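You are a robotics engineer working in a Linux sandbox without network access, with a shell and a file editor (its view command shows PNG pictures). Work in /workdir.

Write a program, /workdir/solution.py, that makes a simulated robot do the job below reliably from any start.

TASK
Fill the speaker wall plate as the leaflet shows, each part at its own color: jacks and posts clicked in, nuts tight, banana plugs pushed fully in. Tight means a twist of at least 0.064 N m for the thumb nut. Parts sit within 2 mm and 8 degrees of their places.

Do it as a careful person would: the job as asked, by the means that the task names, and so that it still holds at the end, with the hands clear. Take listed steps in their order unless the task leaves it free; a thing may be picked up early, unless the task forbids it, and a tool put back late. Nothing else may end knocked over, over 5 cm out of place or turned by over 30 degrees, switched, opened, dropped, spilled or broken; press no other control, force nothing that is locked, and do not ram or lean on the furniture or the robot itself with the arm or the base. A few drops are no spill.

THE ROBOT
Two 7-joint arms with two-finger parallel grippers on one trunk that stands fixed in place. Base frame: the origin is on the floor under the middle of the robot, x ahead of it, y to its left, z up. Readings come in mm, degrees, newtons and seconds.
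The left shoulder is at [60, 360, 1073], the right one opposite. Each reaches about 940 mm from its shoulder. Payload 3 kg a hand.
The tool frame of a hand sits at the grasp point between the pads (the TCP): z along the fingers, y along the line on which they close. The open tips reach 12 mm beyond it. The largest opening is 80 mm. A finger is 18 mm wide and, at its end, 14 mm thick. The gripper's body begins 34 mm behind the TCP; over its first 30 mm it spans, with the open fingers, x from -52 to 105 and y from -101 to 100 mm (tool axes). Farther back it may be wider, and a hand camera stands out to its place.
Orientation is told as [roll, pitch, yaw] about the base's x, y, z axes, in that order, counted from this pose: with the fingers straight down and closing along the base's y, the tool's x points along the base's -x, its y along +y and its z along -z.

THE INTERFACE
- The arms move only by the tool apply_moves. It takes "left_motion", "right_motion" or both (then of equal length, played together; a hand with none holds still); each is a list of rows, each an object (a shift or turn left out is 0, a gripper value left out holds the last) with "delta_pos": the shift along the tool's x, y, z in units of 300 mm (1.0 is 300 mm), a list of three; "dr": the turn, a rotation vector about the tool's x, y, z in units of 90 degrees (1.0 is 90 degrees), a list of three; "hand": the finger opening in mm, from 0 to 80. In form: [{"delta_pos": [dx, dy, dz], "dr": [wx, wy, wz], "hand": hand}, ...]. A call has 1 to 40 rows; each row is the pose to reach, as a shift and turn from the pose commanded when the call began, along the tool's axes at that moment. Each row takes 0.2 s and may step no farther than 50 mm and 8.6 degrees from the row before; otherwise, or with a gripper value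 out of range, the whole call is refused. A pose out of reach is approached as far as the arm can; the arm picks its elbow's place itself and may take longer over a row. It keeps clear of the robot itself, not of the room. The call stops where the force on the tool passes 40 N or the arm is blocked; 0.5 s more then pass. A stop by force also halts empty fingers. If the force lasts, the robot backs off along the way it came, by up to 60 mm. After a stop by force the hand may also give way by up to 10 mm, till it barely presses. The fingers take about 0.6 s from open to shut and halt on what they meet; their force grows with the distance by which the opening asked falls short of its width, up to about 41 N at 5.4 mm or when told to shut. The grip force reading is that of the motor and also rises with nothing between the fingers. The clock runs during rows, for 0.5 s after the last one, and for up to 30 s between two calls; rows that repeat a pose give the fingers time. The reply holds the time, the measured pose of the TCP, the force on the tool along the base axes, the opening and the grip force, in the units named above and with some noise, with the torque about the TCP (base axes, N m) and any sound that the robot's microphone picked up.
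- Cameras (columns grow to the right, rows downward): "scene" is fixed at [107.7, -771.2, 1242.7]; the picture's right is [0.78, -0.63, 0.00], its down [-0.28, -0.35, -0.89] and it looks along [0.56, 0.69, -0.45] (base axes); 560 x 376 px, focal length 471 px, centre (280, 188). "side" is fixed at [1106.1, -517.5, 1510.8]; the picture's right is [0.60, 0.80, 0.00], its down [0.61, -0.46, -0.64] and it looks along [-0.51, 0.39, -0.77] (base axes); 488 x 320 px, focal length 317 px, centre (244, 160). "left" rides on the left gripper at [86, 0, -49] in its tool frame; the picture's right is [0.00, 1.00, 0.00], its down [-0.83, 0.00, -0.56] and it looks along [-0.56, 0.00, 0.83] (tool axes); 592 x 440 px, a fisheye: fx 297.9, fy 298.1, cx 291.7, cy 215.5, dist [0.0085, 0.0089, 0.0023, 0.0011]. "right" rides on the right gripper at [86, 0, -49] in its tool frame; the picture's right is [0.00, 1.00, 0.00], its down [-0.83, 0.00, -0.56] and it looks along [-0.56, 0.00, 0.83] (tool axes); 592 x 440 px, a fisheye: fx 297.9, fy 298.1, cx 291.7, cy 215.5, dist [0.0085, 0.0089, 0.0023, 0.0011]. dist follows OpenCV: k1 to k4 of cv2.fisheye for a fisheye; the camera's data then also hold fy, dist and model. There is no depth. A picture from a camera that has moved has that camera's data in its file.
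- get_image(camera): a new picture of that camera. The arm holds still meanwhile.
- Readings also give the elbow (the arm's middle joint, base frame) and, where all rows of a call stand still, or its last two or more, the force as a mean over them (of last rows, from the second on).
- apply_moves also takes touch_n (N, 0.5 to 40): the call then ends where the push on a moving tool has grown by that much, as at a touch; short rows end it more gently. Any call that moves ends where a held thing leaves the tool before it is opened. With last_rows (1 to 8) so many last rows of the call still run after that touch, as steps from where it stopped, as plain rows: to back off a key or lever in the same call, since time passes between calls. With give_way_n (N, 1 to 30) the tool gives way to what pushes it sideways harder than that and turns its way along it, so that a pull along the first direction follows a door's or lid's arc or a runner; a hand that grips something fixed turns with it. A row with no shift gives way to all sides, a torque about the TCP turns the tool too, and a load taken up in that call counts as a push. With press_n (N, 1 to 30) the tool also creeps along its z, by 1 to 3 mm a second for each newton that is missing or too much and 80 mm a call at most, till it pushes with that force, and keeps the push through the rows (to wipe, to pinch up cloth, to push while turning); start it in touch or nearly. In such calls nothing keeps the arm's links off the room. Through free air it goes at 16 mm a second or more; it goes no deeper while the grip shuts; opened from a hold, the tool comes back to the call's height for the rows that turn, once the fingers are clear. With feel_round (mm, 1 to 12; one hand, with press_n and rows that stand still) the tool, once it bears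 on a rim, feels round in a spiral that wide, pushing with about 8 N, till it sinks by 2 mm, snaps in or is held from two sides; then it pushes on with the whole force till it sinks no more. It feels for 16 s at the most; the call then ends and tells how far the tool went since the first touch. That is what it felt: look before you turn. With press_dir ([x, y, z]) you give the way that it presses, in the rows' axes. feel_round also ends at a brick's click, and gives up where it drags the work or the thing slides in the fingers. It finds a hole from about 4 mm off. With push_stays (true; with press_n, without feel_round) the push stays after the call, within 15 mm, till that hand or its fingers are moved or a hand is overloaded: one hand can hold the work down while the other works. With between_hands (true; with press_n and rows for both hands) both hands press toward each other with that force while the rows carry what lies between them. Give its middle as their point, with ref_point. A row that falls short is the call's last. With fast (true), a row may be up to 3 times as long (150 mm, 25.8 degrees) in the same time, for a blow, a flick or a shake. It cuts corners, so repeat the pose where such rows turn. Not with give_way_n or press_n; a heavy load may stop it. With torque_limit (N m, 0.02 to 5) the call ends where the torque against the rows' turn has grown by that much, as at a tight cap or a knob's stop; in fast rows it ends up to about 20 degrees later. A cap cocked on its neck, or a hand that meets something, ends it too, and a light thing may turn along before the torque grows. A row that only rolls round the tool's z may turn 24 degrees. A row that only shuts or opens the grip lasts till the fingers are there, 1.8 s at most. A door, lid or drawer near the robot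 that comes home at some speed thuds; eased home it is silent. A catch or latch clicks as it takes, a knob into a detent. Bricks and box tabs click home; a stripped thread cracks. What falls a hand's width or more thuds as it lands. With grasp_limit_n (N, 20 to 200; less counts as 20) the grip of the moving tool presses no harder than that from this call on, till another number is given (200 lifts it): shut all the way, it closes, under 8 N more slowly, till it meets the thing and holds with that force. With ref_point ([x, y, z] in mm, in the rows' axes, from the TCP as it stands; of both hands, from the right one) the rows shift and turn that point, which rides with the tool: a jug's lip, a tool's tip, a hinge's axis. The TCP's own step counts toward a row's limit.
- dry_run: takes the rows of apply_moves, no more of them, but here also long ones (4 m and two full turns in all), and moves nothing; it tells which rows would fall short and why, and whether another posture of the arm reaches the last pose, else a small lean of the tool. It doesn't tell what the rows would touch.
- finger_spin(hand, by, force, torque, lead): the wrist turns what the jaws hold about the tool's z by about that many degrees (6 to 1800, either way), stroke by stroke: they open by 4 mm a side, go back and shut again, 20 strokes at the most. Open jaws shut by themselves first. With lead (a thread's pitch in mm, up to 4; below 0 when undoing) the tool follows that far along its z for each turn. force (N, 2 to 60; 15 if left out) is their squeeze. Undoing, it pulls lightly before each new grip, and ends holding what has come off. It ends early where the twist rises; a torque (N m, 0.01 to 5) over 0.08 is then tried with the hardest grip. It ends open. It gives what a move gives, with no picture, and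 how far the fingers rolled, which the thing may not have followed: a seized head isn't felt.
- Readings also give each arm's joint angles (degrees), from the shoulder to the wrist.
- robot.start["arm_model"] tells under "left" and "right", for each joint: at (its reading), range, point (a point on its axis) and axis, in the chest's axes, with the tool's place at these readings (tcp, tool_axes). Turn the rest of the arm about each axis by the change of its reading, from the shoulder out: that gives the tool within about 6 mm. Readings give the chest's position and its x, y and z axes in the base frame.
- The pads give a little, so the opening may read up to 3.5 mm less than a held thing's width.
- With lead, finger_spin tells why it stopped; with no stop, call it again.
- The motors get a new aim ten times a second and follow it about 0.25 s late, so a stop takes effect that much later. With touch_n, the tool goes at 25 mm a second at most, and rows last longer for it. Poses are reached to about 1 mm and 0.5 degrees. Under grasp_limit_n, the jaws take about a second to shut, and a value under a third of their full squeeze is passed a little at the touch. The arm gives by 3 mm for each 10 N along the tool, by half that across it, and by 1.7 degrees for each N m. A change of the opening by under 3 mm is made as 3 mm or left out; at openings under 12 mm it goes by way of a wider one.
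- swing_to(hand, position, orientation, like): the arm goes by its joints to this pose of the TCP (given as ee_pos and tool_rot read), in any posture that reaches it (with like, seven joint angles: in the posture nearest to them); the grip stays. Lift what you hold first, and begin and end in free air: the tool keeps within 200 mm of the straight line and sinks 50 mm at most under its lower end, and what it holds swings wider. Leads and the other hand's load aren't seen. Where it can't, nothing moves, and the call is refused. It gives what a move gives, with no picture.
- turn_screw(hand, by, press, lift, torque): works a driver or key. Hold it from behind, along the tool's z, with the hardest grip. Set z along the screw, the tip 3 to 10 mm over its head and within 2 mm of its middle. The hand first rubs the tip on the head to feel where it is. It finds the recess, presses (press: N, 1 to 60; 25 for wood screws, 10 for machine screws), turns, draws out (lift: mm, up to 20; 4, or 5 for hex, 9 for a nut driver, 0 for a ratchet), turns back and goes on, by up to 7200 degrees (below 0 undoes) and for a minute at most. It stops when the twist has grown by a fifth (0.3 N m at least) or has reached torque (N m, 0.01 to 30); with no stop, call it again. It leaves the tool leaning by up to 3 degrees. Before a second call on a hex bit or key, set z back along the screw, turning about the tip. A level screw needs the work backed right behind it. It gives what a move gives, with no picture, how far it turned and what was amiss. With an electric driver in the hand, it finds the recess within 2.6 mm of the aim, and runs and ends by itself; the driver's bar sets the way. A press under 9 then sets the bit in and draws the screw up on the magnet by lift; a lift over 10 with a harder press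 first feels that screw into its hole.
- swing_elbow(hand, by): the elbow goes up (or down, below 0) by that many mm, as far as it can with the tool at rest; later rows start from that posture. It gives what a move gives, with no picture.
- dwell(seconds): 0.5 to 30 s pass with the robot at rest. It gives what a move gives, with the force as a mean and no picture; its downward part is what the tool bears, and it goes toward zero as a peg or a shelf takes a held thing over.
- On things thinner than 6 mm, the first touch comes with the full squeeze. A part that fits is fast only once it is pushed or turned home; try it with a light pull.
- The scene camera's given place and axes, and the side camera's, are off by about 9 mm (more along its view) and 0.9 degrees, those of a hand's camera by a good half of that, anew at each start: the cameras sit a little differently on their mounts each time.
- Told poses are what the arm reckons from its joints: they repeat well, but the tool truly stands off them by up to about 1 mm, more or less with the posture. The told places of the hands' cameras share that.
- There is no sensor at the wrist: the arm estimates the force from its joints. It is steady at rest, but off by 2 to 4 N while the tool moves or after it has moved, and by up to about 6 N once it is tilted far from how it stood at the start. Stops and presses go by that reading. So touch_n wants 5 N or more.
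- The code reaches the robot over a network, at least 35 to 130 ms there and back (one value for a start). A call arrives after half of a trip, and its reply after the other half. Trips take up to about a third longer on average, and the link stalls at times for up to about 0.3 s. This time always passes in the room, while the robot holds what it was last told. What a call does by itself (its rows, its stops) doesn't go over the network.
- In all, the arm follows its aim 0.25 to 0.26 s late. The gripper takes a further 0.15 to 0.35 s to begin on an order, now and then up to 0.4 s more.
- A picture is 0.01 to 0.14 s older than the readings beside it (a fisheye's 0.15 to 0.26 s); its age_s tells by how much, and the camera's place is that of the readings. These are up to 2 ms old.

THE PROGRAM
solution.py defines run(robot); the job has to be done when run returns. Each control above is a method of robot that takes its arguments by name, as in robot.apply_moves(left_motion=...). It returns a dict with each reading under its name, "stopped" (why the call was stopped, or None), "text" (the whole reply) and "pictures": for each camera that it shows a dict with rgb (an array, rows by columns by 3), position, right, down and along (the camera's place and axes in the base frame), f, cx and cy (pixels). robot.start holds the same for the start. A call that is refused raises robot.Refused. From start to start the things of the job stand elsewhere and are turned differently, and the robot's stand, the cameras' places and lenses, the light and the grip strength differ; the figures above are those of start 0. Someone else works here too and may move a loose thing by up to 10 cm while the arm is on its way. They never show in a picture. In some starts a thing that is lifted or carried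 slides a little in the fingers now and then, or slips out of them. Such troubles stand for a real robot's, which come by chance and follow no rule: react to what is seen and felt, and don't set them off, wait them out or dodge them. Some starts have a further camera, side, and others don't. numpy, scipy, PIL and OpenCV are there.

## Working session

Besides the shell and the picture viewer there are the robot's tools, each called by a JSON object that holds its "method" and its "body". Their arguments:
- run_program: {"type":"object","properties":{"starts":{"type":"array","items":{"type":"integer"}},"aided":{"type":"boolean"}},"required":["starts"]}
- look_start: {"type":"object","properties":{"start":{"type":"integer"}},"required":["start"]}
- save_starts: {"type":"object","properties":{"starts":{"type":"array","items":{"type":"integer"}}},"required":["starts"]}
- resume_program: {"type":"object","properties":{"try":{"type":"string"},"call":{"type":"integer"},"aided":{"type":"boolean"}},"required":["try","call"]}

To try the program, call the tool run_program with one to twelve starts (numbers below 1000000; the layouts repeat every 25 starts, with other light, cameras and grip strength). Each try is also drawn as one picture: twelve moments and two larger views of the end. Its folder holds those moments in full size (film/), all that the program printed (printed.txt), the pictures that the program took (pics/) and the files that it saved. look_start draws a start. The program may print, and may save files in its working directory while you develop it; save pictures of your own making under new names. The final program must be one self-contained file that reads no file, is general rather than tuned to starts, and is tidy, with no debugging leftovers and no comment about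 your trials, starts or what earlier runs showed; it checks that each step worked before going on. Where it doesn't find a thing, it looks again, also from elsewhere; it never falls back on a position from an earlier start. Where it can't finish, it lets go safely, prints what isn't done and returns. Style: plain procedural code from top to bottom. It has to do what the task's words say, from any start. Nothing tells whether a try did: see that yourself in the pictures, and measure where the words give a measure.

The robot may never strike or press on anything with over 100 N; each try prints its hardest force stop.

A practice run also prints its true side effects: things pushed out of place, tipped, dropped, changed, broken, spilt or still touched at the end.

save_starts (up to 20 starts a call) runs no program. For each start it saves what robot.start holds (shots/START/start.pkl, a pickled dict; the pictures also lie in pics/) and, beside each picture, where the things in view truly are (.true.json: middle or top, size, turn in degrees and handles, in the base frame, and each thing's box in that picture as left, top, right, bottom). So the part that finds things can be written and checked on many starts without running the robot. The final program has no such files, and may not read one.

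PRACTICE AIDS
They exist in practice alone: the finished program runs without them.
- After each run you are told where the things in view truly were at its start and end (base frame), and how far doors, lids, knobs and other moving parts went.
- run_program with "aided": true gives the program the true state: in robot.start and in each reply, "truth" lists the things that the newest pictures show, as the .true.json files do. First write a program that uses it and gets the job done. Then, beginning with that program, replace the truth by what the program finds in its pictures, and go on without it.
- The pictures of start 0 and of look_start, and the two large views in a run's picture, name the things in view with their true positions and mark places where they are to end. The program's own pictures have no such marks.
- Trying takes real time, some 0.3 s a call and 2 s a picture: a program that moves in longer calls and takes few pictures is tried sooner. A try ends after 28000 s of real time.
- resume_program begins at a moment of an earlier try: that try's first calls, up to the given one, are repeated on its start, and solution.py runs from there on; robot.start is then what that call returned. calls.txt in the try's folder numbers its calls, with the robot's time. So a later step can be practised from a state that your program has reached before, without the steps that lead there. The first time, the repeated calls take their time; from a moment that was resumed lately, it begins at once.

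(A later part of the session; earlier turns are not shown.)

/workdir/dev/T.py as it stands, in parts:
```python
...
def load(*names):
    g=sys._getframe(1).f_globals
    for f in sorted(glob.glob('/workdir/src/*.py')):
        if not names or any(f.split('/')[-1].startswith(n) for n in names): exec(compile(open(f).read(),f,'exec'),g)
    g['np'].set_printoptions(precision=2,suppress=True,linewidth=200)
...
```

```bash
cd /workdir; grep -o "^[0-9]* \|heard: [a-z, ]*" runs/034_start18/log.txt | grep -B1 heard | tr '\n' ' '; echo; grep -o "^[0-9]* \|heard: [a-z, ]*" runs/034_start5/log.txt | grep -B1 heard | tr '\n' ' '; echo; python3 - <<'E'
import pickle,glob,numpy as np
for run,c in (('034_start18',(510,-138)),('034_start5',(512,-192))):
  for f in sorted(glob.glob(f'/workdir/runs/{run}/v*.pkl'))[-6:]:
    try: d=pickle.load(open(f,'rb'))
    except Exception as e:
        import types,__main__; print(e); continue
    print(f[-9:],[(t['name'][-4:],t['centre'],t['yaw'],t['tilt'],t['foot_top_z']) for t in d['truth'] or [] if np.hypot(t['centre'][0]-c[0],t['centre'][1]-c[1])<10])
E
dev/lg 034_start18 520 531; dev/lg 027_start22 0 12 | grep -v bushing | cut -c1-200
```

```text
105  heard: snap -- 159  heard: snap -- 215  heard: snap -- 351  heard: snap -- 371  heard: snap -- 387  heard: thud -- 451  heard: snap -- 528  heard: snap 
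111  heard: snap -- 168  heard: snap -- 308  heard: snap -- 438  heard: snap -- 459  heard: snap -- 505  heard: snap -- 536  heard: thud -- 599  heard: snap 
v0522.pkl [('hing', [510.0, -138.0, 786.0], 60.0, 0, [778.0, 793.0]), ('post', [510.0, -138.0, 794.0], -114.0, 0, [771.0, 816.0])]
v0534.pkl [('hing', [510.0, -138.0, 786.0], 60.0, 0, [778.0, 793.0]), ('post', [510.0, -138.0, 794.0], -114.0, 0, [771.0, 816.0])]
v0536.pkl [('hing', [510.0, -138.0, 786.0], 60.0, 0, [778.0, 793.0]), ('post', [510.0, -138.0, 794.0], -114.0, 0, [771.0, 816.0])]
v0545.pkl [('hing', [510.0, -138.0, 786.0], 60.0, 0, [778.0, 793.0]), ('post', [510.0, -138.0, 794.0], -114.0, 0, [771.0, 816.0]), (' nut', [510.0, -138.0, 846.0], -16.0, 1, [838.0, 855.0])]
v0557.pkl [('hing', [510.0, -138.0, 786.0], 60.0, 0, [778.0, 793.0]), ('post', [510.0, -138.0, 794.0], -114.0, 0, [771.0, 816.0]), (' nut', [510.0, -138.0, 814.0], -15.0, 0, [805.0, 822.0])]
v0746.pkl [('hing', [510.0, -138.0, 786.0], 60.0, 0, [778.0, 793.0]), ('post', [510.0, -138.0, 794.0], -114.0, 0, [771.0, 816.0]), (' nut', [510.0, -138.0, 811.0], -11.0, 0, [802.0, 819.0])]
v0596.pkl [('hing', [512.0, -193.0, 786.0], 54.0, 0, [778.0, 793.0]), ('post', [513.0, -192.0, 835.0], -153.0, 0, [812.0, 857.0])]
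v0606.pkl [('hing', [512.0, -192.0, 786.0], 54.0, 0, [778.0, 793.0]), ('post', [512.0, -192.0, 794.0], -154.0, 0, [771.0, 816.0])]
v0608.pkl [('hing', [512.0, -192.0, 786.0], 54.0, 0, [778.0, 793.0]), ('post', [512.0, -192.0, 794.0], -154.0, 0, [771.0, 816.0])]
v0617.pkl [('hing', [512.0, -192.0, 786.0], 54.0, 0, [778.0, 793.0]), (' nut', [512.0, -192.0, 846.0], -104.0, 1, [837.0, 854.0]), ('post', [512.0, -192.0, 794.0], -154.0, 0, [771.0, 816.0])]
v0624.pkl [('hing', [512.0, -192.0, 786.0], 54.0, 0, [778.0, 793.0]), (' nut', [512.0, -192.0, 814.0], -102.0, 0, [805.0, 822.0]), ('post', [512.0, -192.0, 794.0], -154.0, 0, [771.0, 816.0])]
v0826.pkl [('hing', [512.0, -192.0, 786.0], 54.0, 0, [778.0, 793.0]), (' nut', [512.0, -192.0, 811.0], -17.0, 0, [803.0, 820.0]), ('post', [512.0, -192.0, 794.0], -154.0, 0, [771.0, 816.0])]
521 t1099/2184 mv r 23 [ 510.3 -242.8 861.1] e [0.4 0.3 0.6] 0.3 F [1.0, 0.3, 0.0] o 8.4 
522 t1099/2186 held post match 0.48 shift [-0.2 -0.41 -0.4 ] turn [-0.01 -0.78 -0. ] tilt 1 | true off [ 1.1 -0.2 -1. ] tilt 1 yaw -169.0
522 t1099/2186 marks 0.92 [-0.62 0.14 0.01] [-0.01 0. -0.01]
523 t1101/2188 mv r 2 [ 509.2 -243.5 844.2] e [-0.5 -0.5 0.1] 0.1 F [1.1, 1.2, 0.6] o 8.4 
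524 t1102/2190 mv r 2 [ 510.3 -242.7 844.1] e [0.6 0.3 0.5] 0.1 F [0.5, 0.1, -0.9] o 8.4 
525 t1104/2191 mv r 2 [ 510.3 -242.7 843. ] e [ 0.6 0.3 -0.1] 0.1 F [1.0, 1.1, -1.5] o 8.4 
526 t1105/2193 mv r 2 [ 509.1 -243.5 842. ] e [-0.6 -0.5 -0.6] 0.1 F [-0.2, 1.3, -1.6] o 8.2 
527 t1109/2199 mv r 20 [ 509.7 -242.5 820.4] e [0.3 0.7 8. ] 0.1 F [1.0, 3.5, 0.9] o 8.2 {T6} ["stop18 's line, as far along as the tool got"]
527 t1109/2199 lowered 2.3 [0.02 0.52 0. ]
528 t1112/2203 mv r 11 [ 510.1 -242.2 816.4] e [ 3.6 1.1 11. ] 0.8 F [3.4, 4.6, 23.7] o 8.4 {T26} ['heard: snap']
529 t1114/2206 mv r 3 [ 510.1 -241.9 816.4] e [0. 0.3 0. ] 0.3 F [2.9, 4.6, 2.2] o 8.4 
530 t1115/2209 mv r 1 [ 510. -241.8 816.3] e [-0.1 0.4 -0.1] 0.3 F [1.5, 1.0, -1.2] o 16.3 {G200} 
531 t1117/2210 mv r 3 [ 509.9 -242.3 844.2] e [-0.2 -0.1 -0.2] 0.3 F [0.4, 1.2, 0.1] o 16.3 
531 t1117/2210 STEP goals 9 held [None, None]
531 t1117/2210 STEP goals 8 held [None, None]
1 go r [ 710.1 -242. 826.5] err [ 0.1 0.2 -0.5] [-0. 0.1 0. ] F [0.3, 0.4, -0.7] Tz -0.02 o 25.2 0.1 t 345.4 rt 1 
2 grip r [ 710.2 -242.3 826.6] err [ 0.2 -0.1 -0.4] [-0. 0.1 -0.1] F [-0.1, 0.5, -0.3] Tz -0.04 o 17.0 19.2 t 347.0 rt 3 
 shut Tz [-0.18, -0.04, -0.04] [0.2, 0.5, -0.1] [0.0, 0.1, 9.9] False
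3 roll15 yaw -4.7 r [ 710.2 -242.3 826.5] F [0.9, -0.5, 0.7] Tz 0.09 o 17.0 19.3 t 350.2 rt 10 
 turned Tz [0.04, 0.15, 0.08] [0.8, -0.7, 0.7] [0.1, 0.1, -4.7] False
4 grip r [ 710.2 -242.3 826.5] err [ 0.2 -0.1 -0.5] [ 0.1 0.1 -0.2] F [0.8, -0.8, 0.6] Tz -0.08 o 25.2 0.1 t 353.2 rt 16 
 open Tz [0.05, 0.14, -0.08] [0.9, -0.9, 0.5] [0.1, 0.1, -5.2] False
 T {'name': 'thumb nut', 'centre': [710.0, -242.0, 811.0], 'yaw': -119.0, 'tilt': 0, 'foot_top_z': [802.0, 819.0]}
 T {'name': 'binding post', 'centre': [710.0, -242.0, 794.0], 'yaw': -31.0, 'tilt': 0, 'foot_top_z': [771.0, 816.0]}
6 roll-15 yaw 10.1 r [ 710.1 -241.6 826.7] F [-0.7, 0.2, 1.8] Tz -0.05 o 25.2 0.1 t 355.6 rt 20 
7 grip r [ 710.3 -242.3 826.8] err [ 0.3 -0.1 -0.2] [ 0.1 0.1 -0.1] F [0.7, 1.0, -0.2] Tz -0.04 o 17.2 18.4 t 356.9 rt 22 
 shut Tz [-0.21, -0.04, -0.04] [0.4, 1.2, -0.2] [0.1, 0.1, 9.9] False
8 roll15 yaw -4.8 r [ 710.2 -242.3 826.7] F [1.2, 0.2, -0.5] Tz 0.17 o 17.0 18.0 t 360.2 rt 28 
 turned Tz [-0.13, 0.12, 0.16] [1.4, 0.1, -0.6] [0.1, 0.1, -4.8] False
9 grip r [ 710.2 -242.3 826.7] err [ 0.2 -0.1 -0.3] [ 0.1 -0. 0.2] F [1.5, 0.1, -0.6] Tz 0.02 o 25.2 0.1 t 363.2 rt 32 
 open Tz [-0.11, 0.1, 0.03] [1.3, -0.2, -0.5] [0.1, 0.0, -4.8] False
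 T {'name': 'thumb nut', 'centre': [710.0, -242.0, 811.0], 'yaw': -119.0, 'tilt': 0, 'foot_top_z': [802.0, 819.0]}
 T {'name': 'binding post', 'centre': [710.0, -242.0, 794.0], 'yaw': -31.0, 'tilt': 0, 'foot_top_z': [771.0, 816.0]}
11 roll-15 yaw 10.3 r [ 709.9 -241.8 827.3] F [0.0, 0.7, -0.2] Tz -0.04 o 25.2 0.0 t 365.5 rt 36 
12 grip r [ 709.6 -242.3 827.1] err [-0.4 -0.1 0.1] [0.1 0. 0.2] F [0.4, 0.5, 0.1] Tz 0.04 o 17.2 18.6 t 367.1 rt 38 
 shut Tz [-0.14, 0.02, 0.04] [0.1, 0.4, -0.1] [0.1, 0.0, 10.2] False
 turned Tz [-0.03, -0.11, 0.18] [0.1, 0.3, -0.9] [0.2, 0.0, -4.5] False
 open Tz [-0.03, -0.07, 0.03] [0.6, -0.2, -0.8] [0.2, 0.0, -5.0] False
 T {'name': 'thumb nut', 'centre': [710.0, -242.0, 811.0], 'yaw': -119.0, 'tilt': 0, 'foot_top_z': [802.0, 819.0]}
 T {'name': 'binding post', 'centre': [710.0, -242.0, 794.0], 'yaw': -31.0, 'tilt': 0, 'foot_top_z': [771.0, 816.0]}
 shut Tz [-0.19, -0.03, -0.04] [-0.5, 0.5, 0.7] [0.1, 0.0, 10.1] False
 turned Tz [-0.1, -0.03, 0.26] [0.0, 0.4, 0.1] [0.1, 0.0, -4.6] False
 open Tz [-0.16, -0.06, 0.09] [-0.2, 0.6, -0.1] [0.1, 0.0, -5.1] False
 T {'name': 'thumb nut', 'centre': [710.0, -242.0, 811.0], 'yaw': -119.0, 'tilt': 0, 'foot_top_z': [802.0, 819.0]}
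 T {'name': 'binding post', 'centre': [710.0, -242.0, 794.0], 'yaw': -31.0, 'tilt': 0, 'foot_top_z': [771.0, 816.0]}
 shut Tz [-0.04, 0.02, -0.03] [0.4, 0.7, 3.0] [0.1, 0.0, 9.9] False
 turned Tz [-0.04, -0.14, 0.29] [-0.7, -0.2, -1.4] [0.1, 0.0, -4.6] False
 open Tz [-0.05, -0.12, 0.14] [-0.2, -0.2, -1.5] [0.1, 0.0, -5.1] False
 T {'name': 'thumb nut', 'centre': [710.0, -242.0, 811.0], 'yaw': -119.0, 'tilt': 0, 'foot_top_z': [802.0, 819.0]}
 T {'name': 'binding post', 'centre': [710.0, -242.0, 794.0], 'yaw': -31.0, 'tilt': 0, 'foot_top_z': [771.0, 816.0]}
 T {'name': 'banana plug', 'centre': [710.0, -242.0, 856.0], 'yaw': -90.0, 'tilt': 0, 'foot_top_z': [831.0, 882.0]}
 T {'name': 'thumb nut', 'centre': [710.0, -242.0, 811.0], 'yaw': -119.0, 'tilt': 0, 'foot_top_z': [802.0, 819.0]}
 T {'name': 'binding post', 'centre': [710.0, -242.0, 794.0], 'yaw': -31.0, 'tilt': 0, 'foot_top_z': [771.0, 816.0]}
 T {'name': 'banana plug', 'centre': [710.0, -242.0, 826.0], 'yaw': -90.0, 'tilt': 0, 'foot_top_z': [800.0, 851.0]}
 T {'name': 'thumb nut', 'centre': [710.0, -242.0, 811.0], 'yaw': -119.0, 'tilt': 0, 'foot_top_z': [802.0, 819.0]}
 T {'name': 'binding post', 'centre': [710.0, -242.0, 794.0], 'yaw': -31.0, 'tilt': 0, 'foot_top_z': [771.0, 816.0]}
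 T {'name': 'banana plug', 'centre': [710.0, -242.0, 826.0], 'yaw': -90.0, 'tilt': 0, 'foot_top_z': [800.0, 851.0]}
 T {'name': 'thumb nut', 'centre': [710.0, -242.0, 811.0], 'yaw': -119.0, 'tilt': 0, 'foot_top_z': [802.0, 819.0]}
 T {'name': 'binding post', 'centre': [710.0, -242.0, 794.0], 'yaw': -31.0, 'tilt': 0, 'foot_top_z': [771.0, 816.0]}
 T {'name': 'banana plug', 'centre': [710.0, -242.0, 826.0], 'yaw': -90.0, 'tilt': 1, 'foot_top_z': [800.0, 851.0]}
 T {'name': 'thumb nut', 'centre': [710.0, -242.0, 811.0], 'yaw': -119.0, 'tilt': 0, 'foot_top_z': [802.0, 819.0]}
 T {'name': 'binding post', 'centre': [710.0, -242.0, 794.0], 'yaw': -31.0, 'tilt': 0, 'foot_top_z': [771.0, 816.0]}
 T {'name': 'banana plug', 'centre': [709.0, -242.0, 826.0], 'yaw': -90.0, 'tilt': 0, 'foot_top_z': [800.0, 851.0]}
 T {'name': 'thumb nut', 'centre': [709.0, -242.0, 811.0], 'yaw': -119.0, 'tilt': 0, 'foot_top_z': [802.0, 819.0]}
 T {'name': 'binding post', 'centre': [709.0, -242.0, 793.0], 'yaw': -30.0, 'tilt': 0, 'foot_top_z': [771.0, 816.0]}
```

```bash
cd /workdir; nm(){ grep -v "  mv\|survey\|marks\|STEP\|sight" runs/$1/log.txt | sed 's/  */ /g' | awk -v a=$2 -v b=$3 '$1+0>=a && $1+0<=b' | cut -c1-170; }; nm 034_start22 124 345 | head -14; grep "survey.*jack\|calib" runs/034_start22/log.txt | cut -c1-150 | tail -4; echo; nm 034_start5 52 604
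```

```text
124 t315/1020 option left green jack foot hand over [ 517. -132. 755.] lean 0 twist 107 open 30/15 cost 13.4 room 249
129 t327/1037 again green jack [-165. 64.8 10.1] tilt 79 head 64 share 0.84 match 0.61 
130 t327/1039 option left green jack foot hand over [ 517. -134. 755.] lean 0 twist 111 open 30/15 cost 11.5 room 248
139 t349/1071 held jack match 0.51 shift [-1.8 -0.46 0.77] turn [-0.03 4.31 0.05] tilt 44 
149 t368/1106 held jack match 0.63 shift [-0.76 -0.03 1.06] turn [ 0.01 -3.62 -0.01] tilt 4 
151 t371/1111 lowered 17.6 [-0.31 0.49 0. ]
153 t378/1120 felt 6.7 [1.17 0.12 0. ]
161 t388/1133 top of jack 6.1
163 t393/1141 clicked at -0.9
164 t394/1143 SETBACK there is no way to take hold of the jack
200 t449/1261 SETBACK there is no way to take hold of the jack
236 t532/1399 SETBACK there is no way to take hold of the jack
272 t615/1544 SETBACK there is no way to take hold of the jack
308 t697/1670 SETBACK there is no way to take hold of the jack
236 t532/1398 survey purple jack [205.4 258.9  10. ] tilt 85 head 130 share 0.68 match 0.45 
272 t615/1543 survey purple jack [206.7 259.    9.7] tilt 84 head 131 share 0.75 match 0.52 
308 t697/1669 survey purple jack [206.6 259.5   9.7] tilt 85 head 129 share 0.77 match 0.51 
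344 t776/1791 survey purple jack [205.5 259.   10.1] tilt 85 head 130 share 0.68 match 0.45 

54 t182/794 option left green jack foot hand over [661. 80. 755.] lean 0 twist 40 open 25/15 cost 13.5 room 27
58 t189/809 again black nut [ 55.5 217.4 8.8] tilt 90 head -172 share 0.82 match 0.27 
58 t189/809 SETBACK the jack is not where it was
60 t203/832 option right blue jack anyhow move [678. 37. 756.] lean 8 twist -11 open 33/20 cost 40.2 room 8
64 t210/844 again blue jack [132.3 172.5 9.9] tilt 84 head -147 share 0.82 match 0.31 
65 t210/847 option right blue jack anyhow move [676. 37. 756.] lean 8 twist -10 open 32/20 cost 40.2 room 9
76 t242/894 option left blue jack foot hand over [404. -42. 756.] lean 8 twist -11 open 30/15 cost 13.3 room 221
80 t248/906 again blue jack [-127.6 89.9 9.9] tilt 81 head -60 share 0.88 match 0.45 
81 t248/910 option left blue jack foot hand over [403. -40. 755.] lean 0 twist -11 open 30/15 cost 11.3 room 217
89 t267/937 held jack match 0.48 shift [-1. -0.29 0.95] turn [-0.01 1.46 -0.03] tilt 42 
99 t286/971 held jack match 0.53 shift [-0.74 0.15 0.49] turn [-0.1 -2.79 0.02] tilt 3 
101 t290/976 lowered 17.5 [-0.02 -0.19 0. ]
103 t295/986 felt 5.9 [1.17 0.08 0. ]
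110 t304/999 top of jack 6.7
112 t309/1007 clicked at 0.5
115 t318/1022 option left purple jack anyhow move [645. 137. 755.] lean 0 twist 3 open 43/35 cost 42.0 room 49
119 t324/1032 again purple jack [101.2 277.8 10. ] tilt 83 head -118 share 0.90 match 0.52 
120 t324/1042 option left purple jack anyhow move [644. 137. 755.] lean 0 twist 3 open 43/35 cost 43.3 room 50
130 t347/1074 option left purple jack foot hand over [379. -17. 755.] lean 0 twist -10 open 31/15 cost 12.9 room 241
134 t355/1084 again purple jack [-150.4 115.8 10. ] tilt 79 head -58 share 0.84 match 0.58 
135 t355/1086 option left purple jack foot hand over [380. -15. 755.] lean 0 twist -9 open 30/15 cost 10.4 room 241
143 t372/1111 held jack match 0.59 shift [-1.22 -0.6 0.51] turn [0.02 3.94 0.04] tilt 44 
153 t391/1142 held jack match 0.55 shift [-0.29 0.06 -0.39] turn [ 0.02 -2.79 0. ] tilt 3 
158 t398/1154 lowered 17.7 [-0.04 -0.05 0. ]
160 t404/1163 felt 7.5 [ 0.3 -0.17 0. ]
167 t413/1176 top of jack 5.9
169 t418/1186 clicked at -0.6
208 t503/1328 option left green jack foot hand over [681. 135. 755.] lean 0 twist 31 open 31/15 cost 12.4 room 15
212 t509/1338 again green jack [154.1 278.2 9.9] tilt 82 head 16 share 0.82 match 0.52 
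213 t509/1341 option left green jack foot hand over [680. 136. 755.] lean 0 twist 35 open 30/15 cost 11.0 room 10
222 t531/1369 held jack match 0.47 shift [-2.45 0.41 1.41] turn [-0.08 1.04 -0.01] tilt 42 
232 t550/1397 held jack match 0.59 shift [-0.58 0.07 -0.46] turn [-0.12 -3.59 0.02] tilt 4 
234 t553/1402 lowered 17.0 [-0.11 0.04 0. ]
236 t561/1413 felt 10.5 [2.63 0.34 0. ]
243 t569/1426 top of jack 12.1
243 t569/1426 SETBACK the top of the jack is 12 mm from where it belongs
281 t656/1572 option left green jack top fit [ 504. -141. 819.] lean 0 twist 54 open 30/18 cost 2.5 room 178
285 t663/1583 again green jack [-34. -1.6 61.9] tilt 1 head -1 share 0.64 match 0.54 
286 t663/1584 option left green jack top fit [ 502. -141. 819.] lean 0 twist 47 open 30/18 cost 2.5 room 187
295 t680/1609 held jack match 0.44 shift [ 0.55 -0.13 0.91] turn [-0.23 0.12 0.07] tilt 0 
297 t683/1613 lowered 20.4 [ 0.5 -0.25 0. ]
299 t689/1623 felt 8.4 [ 1.24 -0.41 0. ]
307 t700/1637 top of jack 5.4
309 t705/1644 clicked at -0.8
312 t714/1655 option right white bushing top fit [ 636. -149. 761.] lean 0 twist -5 open 33/21 cost 0.4 room 49
316 t720/1665 again white bushing [99.1 -9.2 6.2] tilt 0 head -0 share 0.81 match 0.45 | true off [ 0.6 -0.1 -1. ] tilt 0 yaw -131.0
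317 t720/1667 option right white bushing top fit [ 635. -149. 761.] lean 0 twist -5 open 33/21 cost 0.2 room 50
325 t734/1687 held bushing match 0.29 shift [-0.13 -0.18 0.19] turn [-0.03 -0.17 -0. ] tilt 0 | true off [0.2 0.3 0.1] tilt 3 yaw -127.0
327 t738/1694 lowered 0.1 [-0.08 -0.28 0. ]
334 t748/1707 top of bushing -0.5
337 t755/1716 option left white bushing top fit [642. 186. 761.] lean 0 twist 17 open 33/21 cost 0.4 room 70
341 t760/1725 again white bushing [105.5 326.3 6.3] tilt 0 head 0 share 0.89 match 0.51 | true off [ 0. -0.6 -1.1] tilt 0 yaw -157.0
342 t760/1726 option left white bushing top fit [642. 187. 761.] lean 0 twist 17 open 33/21 cost 0.4 room 70
350 t774/1747 held bushing match 0.37 shift [ 0.96 0.18 -0.09] turn [-0.01 -2.87 -0. ] tilt 3 | true off [ 1.1 -1. -1.3] tilt 0 yaw 163.0
352 t778/1751 lowered 6.1 [-0.36 0.13 0. ]
354 t783/1759 felt 0.7 [-0.82 0.37 0. ]
362 t793/1773 top of bushing -0.8
364 t794/1780 option left white bushing top fit [379. 109. 760.] lean 0 twist -7 open 33/21 cost 0.3 room 260
368 t802/1789 again white bushing [-158. 249. 6.3] tilt 0 head -0 share 0.89 match 0.62 | true off [ 0.5 -0.5 -1. ] tilt 0 yaw 12.0
369 t802/1790 option left white bushing top fit [378. 110. 761.] lean 0 twist -7 open 33/21 cost 0.3 room 261
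377 t817/1814 held bushing match 0.27 shift [0.75 0.46 0.71] turn [-0.03 -3.49 -0. ] tilt 3 | true off [ 1.2 -2.5 -2.7] tilt 1 yaw 19.0
382 t823/1824 lowered 8.8 [-0.76 0.19 0. ]
384 t837/1851 felt 1.8 [-1.11 1.76 0. ]
391 t846/1864 top of bushing -0.4
394 t853/1874 option right white bushing top fit [420. 38. 761.] lean 0 twist -48 open 33/21 cost 0.7 room 252
398 t859/1884 again white bushing [-117.7 177. 6.2] tilt 0 head -0 share 0.82 match 0.49 | true off [ 1.3 -0.4 -1. ] tilt 0 yaw 13.0
399 t859/1885 option right white bushing top fit [419. 37. 761.] lean 0 twist -48 open 33/21 cost 0.6 room 253
407 t872/1909 held bushing match 0.43 shift [-0.31 -0.18 -0.2 ] turn [-0.01 -2.43 -0. ] tilt 2 | true off [ 0.6 -0.4 -1.1] tilt 1 yaw 33.0
410 t878/1918 lowered 0.9 [0.21 0.33 0. ]
420 t890/1933 top of bushing -0.2
422 t892/1937 option right red post top fit [526. 41. 785.] lean 0 twist -26 open 20/8 cost 0.5 room 161
426 t898/1946 again red post [-11.6 180.7 22. ] tilt 2 head -0 share 0.88 match 0.63 | true off [ 0.2 -0.1 -1.3] tilt 0 yaw 90.0
427 t898/1947 option right red post top fit [524. 41. 787.] lean 0 twist -11 open 20/8 cost 1.1 room 144
435 t911/1963 held post match 0.44 shift [0.11 0.11 0.23] turn [-0.09 -0.12 -0. ] tilt 0 | true off [-0.2 0.1 -1.1] tilt 2 yaw 80.0
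437 t917/1972 lowered 1.5 [-0.4 0.13 0. ]
441 t923/1981 option right red post top fit [525. 133. 786.] lean 0 twist -2 open 20/8 cost 0.6 room 129
445 t929/1989 again red post [-11.7 272.5 21.9] tilt 2 head -0 share 0.91 match 0.64 | true off [ 0.2 0.1 -1.2] tilt 0 yaw 90.0
446 t929/1990 option right red post top fit [524. 132. 786.] lean 0 twist -2 open 20/8 cost 1.1 room 130
454 t941/2007 held post match 0.55 shift [0.88 0.14 0.87] turn [ 0.04 -1.52 0. ] tilt 2 | true off [ 1.3 0.1 -1.9] tilt 1 yaw 65.0
456 t945/2012 lowered 21.2 [0.85 0.31 0. ]
458 t963/2045 felt 0.5 [-1.51 0.41 0. ]
463 t973/2059 option left black post anyhow move [568. 80. 755.] lean 0 twist 32 open 57/45 cost 35.1 room 113
467 t979/2067 again black post [ 36.5 220.4 8.6] tilt 90 head 93 share 0.75 match 0.58 | true off [-0.8 -0.2 -0.4] tilt 90 yaw 93.0
468 t979/2068 option left black post anyhow move [568. 81. 755.] lean 0 twist 32 open 57/45 cost 35.5 room 113
479 t1003/2098 option right black post foot hand over [384. -26. 755.] lean 0 twist -6 open 29/17 cost 10.5 room 250
483 t1008/2107 again black post [-152.5 114. 8.4] tilt 90 head 42 share 0.63 match 0.56 | true off [-0.2 0.2 -0.2] tilt 90 yaw 40.0
484 t1008/2108 option right black post foot hand over [384. -26. 755.] lean 0 twist -4 open 29/17 cost 10.1 room 249
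492 t1026/2132 held post match 0.46 shift [-0.76 0.24 0.25] turn [ 0. -1.7 -0.03] tilt 43 | true off [ 0.8 -1.2 -1.2] tilt 45 yaw 90.0
502 t1046/2161 held post match 0.56 shift [0.95 0.4 0.73] turn [-0.01 -2.29 -0. ] tilt 2 | true off [ 0.8 -1.7 -1.6] tilt 0 yaw 50.0
504 t1052/2170 lowered 3.0 [-0.01 0.53 0. ]
509 t1059/2182 option left black post anyhow move [483. 95. 757.] lean 16 twist 27 open 57/45 cost 44.2 room 208
513 t1066/2190 again black post [-55.4 234.4 8.1] tilt 90 head 63 share 0.78 match 0.61 | true off [-0.3 -0.2 0.1] tilt 90 yaw 63.0
514 t1066/2192 option left black post anyhow move [483. 95. 756.] lean 8 twist 27 open 57/45 cost 43.5 room 199
525 t1091/2220 option right black post foot hand over [385. -26. 755.] lean 0 twist -26 open 29/17 cost 10.6 room 275
529 t1097/2228 again black post [-160.5 124. 8.5] tilt 90 head -37 share 0.70 match 0.61 | true off [-0.3 -0.1 -0.3] tilt 90 yaw -125.0
530 t1097/2229 option right black post foot hand over [376. -16. 755.] lean 0 twist -84 open 29/17 cost 11.5 room 264
536 t1115/2247 SETBACK the post is no longer between the fingers
573 t1168/2355 option right black post foot hand over [371. -58. 755.] lean 0 twist 29 open 29/17 cost 10.6 room 245
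577 t1191/2363 again black post [-165.6 81.8 8.4] tilt 90 head 71 share 0.70 match 0.59 | true off [ 0.1 -0.8 -0.2] tilt 90 yaw -18.0
578 t1191/2365 option right black post foot hand over [370. -59. 756.] lean 8 twist 29 open 29/17 cost 11.6 room 248
586 t1209/2391 held post match 0.39 shift [-0.86 0.47 1.34] turn [-0. -1.81 -0.01] tilt 47 | true off [ 0.5 -1.5 -1.2] tilt 47 yaw 35.0
596 t1229/2429 held post match 0.47 shift [-0.36 0.06 0.4 ] turn [ 0.02 -2.31 0. ] tilt 2 | true off [ 0.5 -0.8 -1.1] tilt 0 yaw 27.0
598 t1235/2441 lowered 2.0 [-0.24 0.11 0. ]
604 t1250/2462 option right black nut top fit [ 606. -340. 760.] lean 0 twist -2 open 29/17 cost 0.2 room 17
```

```bash
cd /workdir; nm(){ grep -v "  mv\|survey\|marks\|STEP\|sight" runs/$1/log.txt | sed 's/  */ /g' | awk -v a=$2 -v b=$3 '$1+0>=a && $1+0<=b' | cut -c1-170; }; nm 034_start18 216 532 | grep -v "option.*bushing"; dev/lg 034_start18 385 389; dev/lg 034_start5 534 538
```

```text
221 t544/1347 again white bushing [-112.3 -125. 6.4] tilt 0 head 0 share 0.89 match 0.57 | true off [ 0.9 0.8 -0.9] tilt 0 yaw -29.0
230 t562/1375 held bushing match 0.35 shift [0.7 0.47 0.29] turn [ 0.01 -0.55 0. ] tilt 1 | true off [ 2.2 1.3 -0.7] tilt 0 yaw -9.0
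235 t569/1387 lowered 6.0 [-0.25 0.41 0. ]
237 t574/1398 felt 0.1 [-0.95 -0.38 0. ]
244 t584/1413 top of bushing -0.5
250 t594/1431 again white bushing [122.1 117.1 6.4] tilt 0 head 0 share 0.90 match 0.53 | true off [ 1.3 1. -0.9] tilt 0 yaw -124.0
259 t608/1456 held bushing match 0.38 shift [ 0.41 -0.03 -0.11] turn [-0.01 -1.79 -0. ] tilt 2 | true off [ 1.5 1.1 -1.3] tilt 1 yaw -119.0
264 t616/1466 lowered 6.2 [-0.27 0.12 0. ]
266 t626/1482 felt 0.2 [-1.77 -0.04 0. ]
274 t638/1497 top of bushing -0.2
280 t648/1514 again white bushing [126.6 267.1 6.4] tilt 0 head 0 share 0.90 match 0.55 | true off [ 0.9 0.9 -0.9] tilt 0 yaw -89.0
289 t663/1539 held bushing match 0.41 shift [ 0.09 -0.02 -0.49] turn [-0. -1.99 -0. ] tilt 2 | true off [ 1.6 0.6 -0.8] tilt 0 yaw -65.0
291 t667/1546 lowered 6.8 [ 0.26 -0.58 0. ]
293 t672/1557 felt 1.0 [-0.47 -0.66 0. ]
300 t682/1570 top of bushing -0.4
306 t691/1586 again white bushing [148.3 328.7 6.4] tilt 0 head -0 share 0.91 match 0.55 | true off [ 0.6 1.1 -0.9] tilt 0 yaw 30.0
315 t707/1609 held bushing match 0.36 shift [ 0.58 -0.33 -0.14] turn [ 0.01 -0.92 0. ] tilt 1 | true off [ 0.9 1.3 -1. ] tilt 0 yaw 21.0
317 t711/1613 lowered 6.3 [-0.21 0.05 0. ]
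319 t716/1622 felt 0.6 [-1.28 -0.01 0. ]
328 t728/1637 top of bushing -0.1
330 t730/1642 option right red post top fit [475. 82. 786.] lean 0 twist -16 open 20/8 cost 0.5 room 137
334 t737/1651 again red post [ -9.4 273.3 22.5] tilt 2 head 0 share 0.91 match 0.62 | true off [ 1. 0.8 -1.6] tilt 0 yaw 90.0
335 t737/1652 option right red post top fit [474. 82. 787.] lean 0 twist -1 open 20/8 cost 1.1 room 124
343 t751/1672 held post match 0.55 shift [ 0.83 -0.09 0.87] turn [-0.03 -0.79 -0. ] tilt 1 | true off [ 2. 1.4 -1.5] tilt 2 yaw 65.0
348 t759/1685 lowered 21.1 [-0.02 0.11 0. ]
350 t771/1708 felt 1.9 [-0.12 -0.65 0. ]
355 t782/1727 option left black post top fit [476. 36. 786.] lean 0 twist 38 open 21/9 cost 1.6 room 158
359 t788/1736 again black post [ -9.4 226.5 22. ] tilt 1 head 0 share 0.53 match 0.69 | true off [ 0.6 1.5 -1.1] tilt 0 yaw 90.0
360 t788/1738 option left black post top fit [474. 35. 786.] lean 0 twist 39 open 20/8 cost 1.2 room 160
368 t803/1760 held post match 0.48 shift [-0.62 -0.36 -0.19] turn [-0.07 -0.8 -0. ] tilt 1 | true off [ 0.3 0.7 -0.6] tilt 1 yaw 30.0
370 t810/1772 lowered 1.7 [0.04 0.39 0. ]
376 t824/1794 option right black post anyhow move [432. 153. 755.] lean 0 twist -41 open 29/17 cost 35.0 room 189
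380 t831/1805 again black post [-40. 346.7 8.6] tilt 90 head -166 share 0.70 match 0.58 | true off [-0.4 0.7 -0.2] tilt 90 yaw -167.0
381 t831/1806 option right black post anyhow move [433. 153. 755.] lean 0 twist -40 open 29/17 cost 34.9 room 187
387 t845/1826 SETBACK the post is no longer between the fingers
424 t900/1945 option right black post foot hand over [355. -82. 755.] lean 0 twist 49 open 29/17 cost 10.9 room 211
428 t926/1953 again black post [-129. 110.7 8.4] tilt 90 head 93 share 0.78 match 0.74 | true off [ 0.4 0.7 -0. ] tilt 90 yaw -174.0
429 t926/1954 option right black post foot hand over [356. -81. 755.] lean 0 twist 50 open 29/17 cost 10.9 room 210
437 t943/1976 held post match 0.43 shift [0.62 1.14 0.04] turn [ 0. -1.37 -0.04] tilt 43 | true off [ 0.3 0.6 -0.1] tilt 45 yaw -88.0
447 t964/2009 held post match 0.51 shift [-1.1 -0.47 -0.04] turn [ 0.03 -1.6 0. ] tilt 2 | true off [-0.2 1.1 0.4] tilt 0 yaw -128.0
450 t972/2020 lowered 0.8 [ 0.32 -0.33 0. ]
456 t985/2037 option right red post anyhow move [505. -10. 755.] lean 0 twist -31 open 57/45 cost 39.7 room 120
460 t991/2045 again red post [ 16.1 181.5 8.4] tilt 90 head -82 share 0.81 match 0.68 | true off [ 0.7 0.8 -0. ] tilt 90 yaw -83.0
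461 t991/2046 option right red post anyhow move [505. -9. 755.] lean 0 twist -30 open 57/45 cost 39.4 room 119
464 t997/2050 SETBACK the right hand met something 17 mm before its aim
465 t997/2053 option right red post anyhow move [505. -9. 755.] lean 0 twist -30 open 57/45 cost 40.8 room 119
469 t1002/2060 again red post [ 16.3 181.6 8.4] tilt 90 head -82 share 0.81 match 0.62 | true off [0.5 0.8 0. ] tilt 90 yaw -83.0
470 t1002/2061 option right red post anyhow move [505. -9. 755.] lean 0 twist -30 open 57/45 cost 41.7 room 119
473 t1008/2066 SETBACK the right hand met something 17 mm before its aim
474 t1008/2069 option right red post anyhow move [501. -10. 755.] lean 0 twist -41 open 58/46 cost 41.7 room 124
478 t1014/2075 again red post [ 16.1 181.4 8.4] tilt 90 head -82 share 0.77 match 0.55 | true off [ 0.7 0.9 -0. ] tilt 90 yaw -83.0
479 t1014/2077 option right red post anyhow move [505. -9. 755.] lean 0 twist -30 open 57/45 cost 40.4 room 119
482 t1020/2081 SETBACK the right hand met something 17 mm before its aim
483 t1020/2083 option right red post anyhow move [505. -9. 755.] lean 0 twist -30 open 57/45 cost 40.8 room 119
487 t1025/2090 again red post [ 16.5 181.5 8.5] tilt 90 head -84 share 0.82 match 0.51 | true off [ 0.3 0.8 -0.1] tilt 90 yaw -83.0
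488 t1025/2091 option right red post anyhow move [506. -9. 755.] lean 0 twist -32 open 57/45 cost 44.4 room 119
499 t1052/2119 option left red post foot hand over [345. -90. 755.] lean 0 twist 18 open 29/17 cost 11.2 room 237
503 t1058/2127 again red post [-140.6 101.2 8.3] tilt 90 head -37 share 0.78 match 0.67 | true off [0.5 1.1 0.1] tilt 90 yaw -40.0
504 t1058/2129 option left red post foot hand over [343. -90. 756.] lean 8 twist 19 open 29/17 cost 11.1 room 237
512 t1078/2152 held post match 0.44 shift [-0.39 -1.06 0.09] turn [-0. 0.28 0.01] tilt 42 | true off [1. 1. 0.2] tilt 42 yaw -90.0
522 t1099/2186 held post match 0.48 shift [-0.2 -0.41 -0.4 ] turn [-0.01 -0.78 -0. ] tilt 1 | true off [ 1.1 -0.2 -1. ] tilt 1 yaw -169.0
527 t1109/2199 lowered 2.3 [0.02 0.52 0. ]
532 t1117/2214 option right red nut top fit [ 448. -448. 760.] lean 0 twist -2 open 29/17 cost 0.8 room 70
385 t840/1816 mv r 4 [433.3 153.4 800.5] e [-0.2 0.3 0.4] 0.0 F [2.5, 1.9, -1.1] o 16.9 
385 t840/1816 STEP goals 10 held [None, ('post', 'move')]
387 t845/1826 mv r 24 [348.2 -58.1 920.1] e [ 11. 28.5 139.7] 12.4 F [1.3, 2.1, -0.5] o 0.0 ['heard: thud', 'stop17 the held thing left the tool; ']
387 t845/1826 SETBACK the post is no longer between the fingers
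387 t845/1826 STEP goals 10 held [None, None]
388 t849/1831 mv r 17 [ 379.8 -490. 1001.4] e [-0.2 0. 0.8] 0.0 F [1.5, 1.6, 0.2] o 0.0 
389 t853/1835 mv l 14 [344.8 -75.9 882. ] e [-1.7 0.2 -1.5] 0.5 F [0.5, 0.9, 1.9] o 0.0 
534 t1108/2237 mv r 1 [376.5 -15.2 754.9] e [ 0.6 0.4 -0.4] 0.1 F [-0.7, -0.2, 1.0] o 16.7 {G200} ['stops so far: 1, the hardest at 40 N']
535 t1110/2239 mv r 4 [376.5 -15.5 800.6] e [0.6 0.1 0.3] 0.1 F [-0.6, -0.9, -1.2] o 16.7 ['stops so far: 1, the hardest at 40 N']
535 t1110/2239 STEP goals 9 held [None, ('post', 'hand over')]
536 t1115/2247 mv r 28 [398.2 -0.6 920.6] e [-1.8 -0.6 27.4] 8.6 F [-0.6, 0.4, 0.6] o 0.0 ['heard: thud', 'stops so far: 1, the hardest at 40 N', 'stop25 the held thing l
536 t1115/2247 SETBACK the post is no longer between the fingers
536 t1115/2247 STEP goals 9 held [None, None]
537 t1120/2251 mv r 19 [ 379.6 -489.5 1001. ] e [-0.4 0.5 0.2] 0.1 F [-0.1, -0.3, -0.8] o 0.0 ['stops so far: 1, the hardest at 40 N']
538 t1123/2254 mv l 13 [399.1 -30.9 896. ] e [-1.9 0.3 0.2] 0.4 F [-1.2, 1.0, -1.0] o 0.0 ['stops so far: 1, the hardest at 40 N']
```

```bash
cd /workdir; ls; wc -l src/*; cat build.py; cat dev/debug.py; cat dev/ed.py; cat dev/lg; nproc; free -m
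```

```text
build.py
dev
mont.py
pics
runs
shots
solution.py
src
start0
up.py
v
  206 src/10_base.py
   32 src/15_hand.py
  229 src/20_sight.py
   63 src/30_plate.py
  235 src/40_parts.py
  190 src/50_arms.py
  159 src/55_survey.py
  171 src/60_plan.py
  135 src/70_handle.py
  216 src/80_fit.py
   93 src/90_run.py
 1729 total
"""build.py [final | dev [state.pkl] [stop-expression]]"""
import sys,glob,re,zlib,base64
mode=sys.argv[1] if len(sys.argv)>1 else 'dev'
text=''.join(open(f).read() for f in sorted(glob.glob('/workdir/src/*.py')))
if mode=='final':
    text=''.join(l for l in text.splitlines(True) if not l.rstrip().endswith('#D'))
else:
    text+=open('/workdir/dev/debug.py').read()
    for a in sys.argv[2:]:
        if a.endswith('.pkl'): text+='\nSTATE=%r\n'%base64.b64encode(zlib.compress(open(a,'rb').read())).decode()
        elif a.endswith('.py'): text+='\n'+open(a).read()
        elif a.isdigit(): text+='\nLIMIT=%s\nUNTIL=%d\n'%(a,__import__('time').time()+int(a)+200)
        else: text+='\nSTOP=%r\n'%a
compile(text,'solution.py','exec')
open('/workdir/solution.py','w').write(text)
print(mode,len(text.splitlines()),'lines')


import time as _time, pickle as _pickle, base64 as _b64, traceback as _tb
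np.set_printoptions(precision=2, suppress=True, linewidth=220)
_LOG = []
_T0 = _time.time()
_VIEWS = []
STATE = None
STOP = None
LIMIT = 3000


def note(job, *words):
    if not _LOG:
        _LOG.append(open("log.txt", "w"))
        print("began", _T0, file=_LOG[0])
    print(job.calls, "t%.0f/%.0f" % (job.reply.get("clock", 0), _time.time() - _T0), *words, file=_LOG[0], flush=True)


def note_move(job, arm, piece, opening, limits):
    r = job.reply
    extra = [l[:170] for l in r["text"].split("\n") if not l.startswith(("clock", "left_", "right_", "chest", "left joints", "right joints"))]
    note(job, "  mv", arm.name[0], len(piece), np.round(arm.p, 1), "e", np.round(arm.p - piece[-1][0], 1), "%.1f" % norm(turn_of(arm.R @ piece[-1][1].T)),
         "F", r[arm.name + "_contact_force"], "o", arm.opening, {k: v for k, v in limits.items() if k != "press_dir"} or "", extra or "")


def _flat(thing):
    return {k: v for k, v in vars(thing).items() if k not in ("skin", "solids", "rivals")}


def note_view(job, arm, picture, view):
    truth = _LAST.get("truth")
    job.truth = truth
    _pickle.dump(dict(picture=picture, arm=arm.name, correction=arm.correction, light=arm.light, truth=truth, kit=(job.kit.p, job.kit.R) if job.kit else None,
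                      arms=[dict(name=a.name, p=a.p, R=a.R, opening=a.opening, parked=a.parked, held=_flat(a.held) if a.held else None) for a in job.arms],
                      fitted=[_flat(p) for p in job.fitted], loose=[_flat(p) for p in job.loose], bulky=job.bulky,
                      joints=job.reply[arm.name + "_joint angles"]), open("v%04d.pkl" % job.calls, "wb"))


_LAST = {}
_CENTRE = {"post": 0.5, "nut": 8.6, "bushing": 0.95, "plug": 6.5, "jack": 0}


def _vs_truth(job, part):
    c = part.p + part.R[:, 2] * _CENTRE[part.kind]
    near = [t for t in (getattr(job, "truth", None) or []) if part.kind in t["name"] and norm(c - t["centre"]) < 30]
    if not near:
        return ""
    t = min(near, key=lambda t: norm(c - t["centre"]))
    return "| true off %s tilt %s yaw %s" % (np.round(np.array(t["centre"]) - c, 1), t["tilt"], wrap(t["yaw"] + 180))


def note_parts(job, tag, parts):
    for p in parts:
        note(job, tag, NAMES[p.colour], p.kind, np.round((p.p - job.kit.p) @ job.kit.R, 1), "tilt %.0f head %.0f" % (angle_between(Z, p.R[:, 2]), heading(p.R[:, 2] if abs(p.R[2, 2]) < .9 else p.R[:, 0])),
             "share %.2f match %.2f" % (p.share, p.match), _vs_truth(job, p) if tag != "survey" else "")


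def note_option(job, o):
    if o:
        note(job, "option", o.arm.name, NAMES[o.part.colour], o.part.kind, o.style, o.then, np.round(o.p), "lean %.0f twist %.0f open %.0f/%.0f cost %.1f room %.0f" % (
            angle_between(-Z, o.R[:, 2]), attitude(o.arm, o.p, o.R)[2], o.opening, o.width, o.cost, o.room))


def note_held(job, holder, view, seen):
    new = relative(seen, holder.p, holder.R)
    note(job, "held", seen.kind, "match %.2f" % seen.match, "shift", new.p - holder.held.p, "turn", turn_of(new.R @ holder.held.R.T), "tilt %.0f" % angle_between(Z, seen.R[:, 2]), _vs_truth(job, seen))


def note_step(job):
    robot, job.robot = job.robot, None
    reply, job.reply = job.reply, {k: v for k, v in job.reply.items() if k != "pictures"}
    for p in job.loose + job.fitted + [a.held for a in job.arms if a.held]:
        vars(p).pop("rivals", None)
    _pickle.dump(job, open("s%04d.pkl" % job.calls, "wb"))
    job.robot = robot
    note(job, "STEP goals", len(job.goals or ()), "held", [a.held and (a.held.kind, a.held.then) for a in job.arms])
    if STOP and eval(STOP):
        raise SystemExit("stopped for debugging")


def note_end(job):
    note(job, "END", job.goals and len(job.goals))


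class _Spy:
    def __init__(self, robot):
        self._robot = robot

    def __getattr__(self, name):
        thing = getattr(self._robot, name)
        if name in ("apply_moves", "get_image", "dry_run", "dwell") and (_time.time() - _T0 > LIMIT or _time.time() > UNTIL):
            raise SystemExit("stopped by the real-time guard")
        if name != "get_image":
            return thing

        def spy(**arguments):
            reply = thing(**arguments)
            truth = reply.get("truth")
            _LAST["truth"] = truth.get("things", truth) if isinstance(truth, dict) else truth
            return reply
        return spy


def restored(job):
    robot = job.robot
    if STATE:
        job = _pickle.loads(__import__("zlib").decompress(_b64.b64decode(STATE)))
    job.robot = _Spy(robot)
    return job


_run = run


def run(robot):
    try:
        if STATE:
            globals()["new_job"] = lambda robot: Record(robot=robot)
        _run(robot)
    except SystemExit as e:
        print(e)
    except Exception:
        print(_tb.format_exc()[-1500:])
import glob
def sub(m,a,b,all=False):
    f=glob.glob(f'/workdir/src/{m}*.py')[0] if m.isdigit() else m
    s=open(f).read(); assert a in s,(f,a); assert all or s.count(a)==1,(f,a,s.count(a)); open(f,'w').write(s.replace(a,b))
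#!/bin/bash
# lg RUN FROM TO
awk -v a=$2 -v b=$3 '$1+0>=a && $1+0<=b' /workdir/runs/$1/log.txt | sed -e "s/the force on the tool changed[^']*//; s/the commanded pose[^']*//; s/'grasp_limit_n': /G/; s/'touch_n': /T/; s/  */ /g; s/stopped in row \([0-9]*\) ([a-z]* hand): /stop\1 /" | cut -c1-${4:-170}
2
               total        used        free      shared  buff/cache   available
Mem:            3984         353        3305          13         551        3631
Swap:              0           0           0
```

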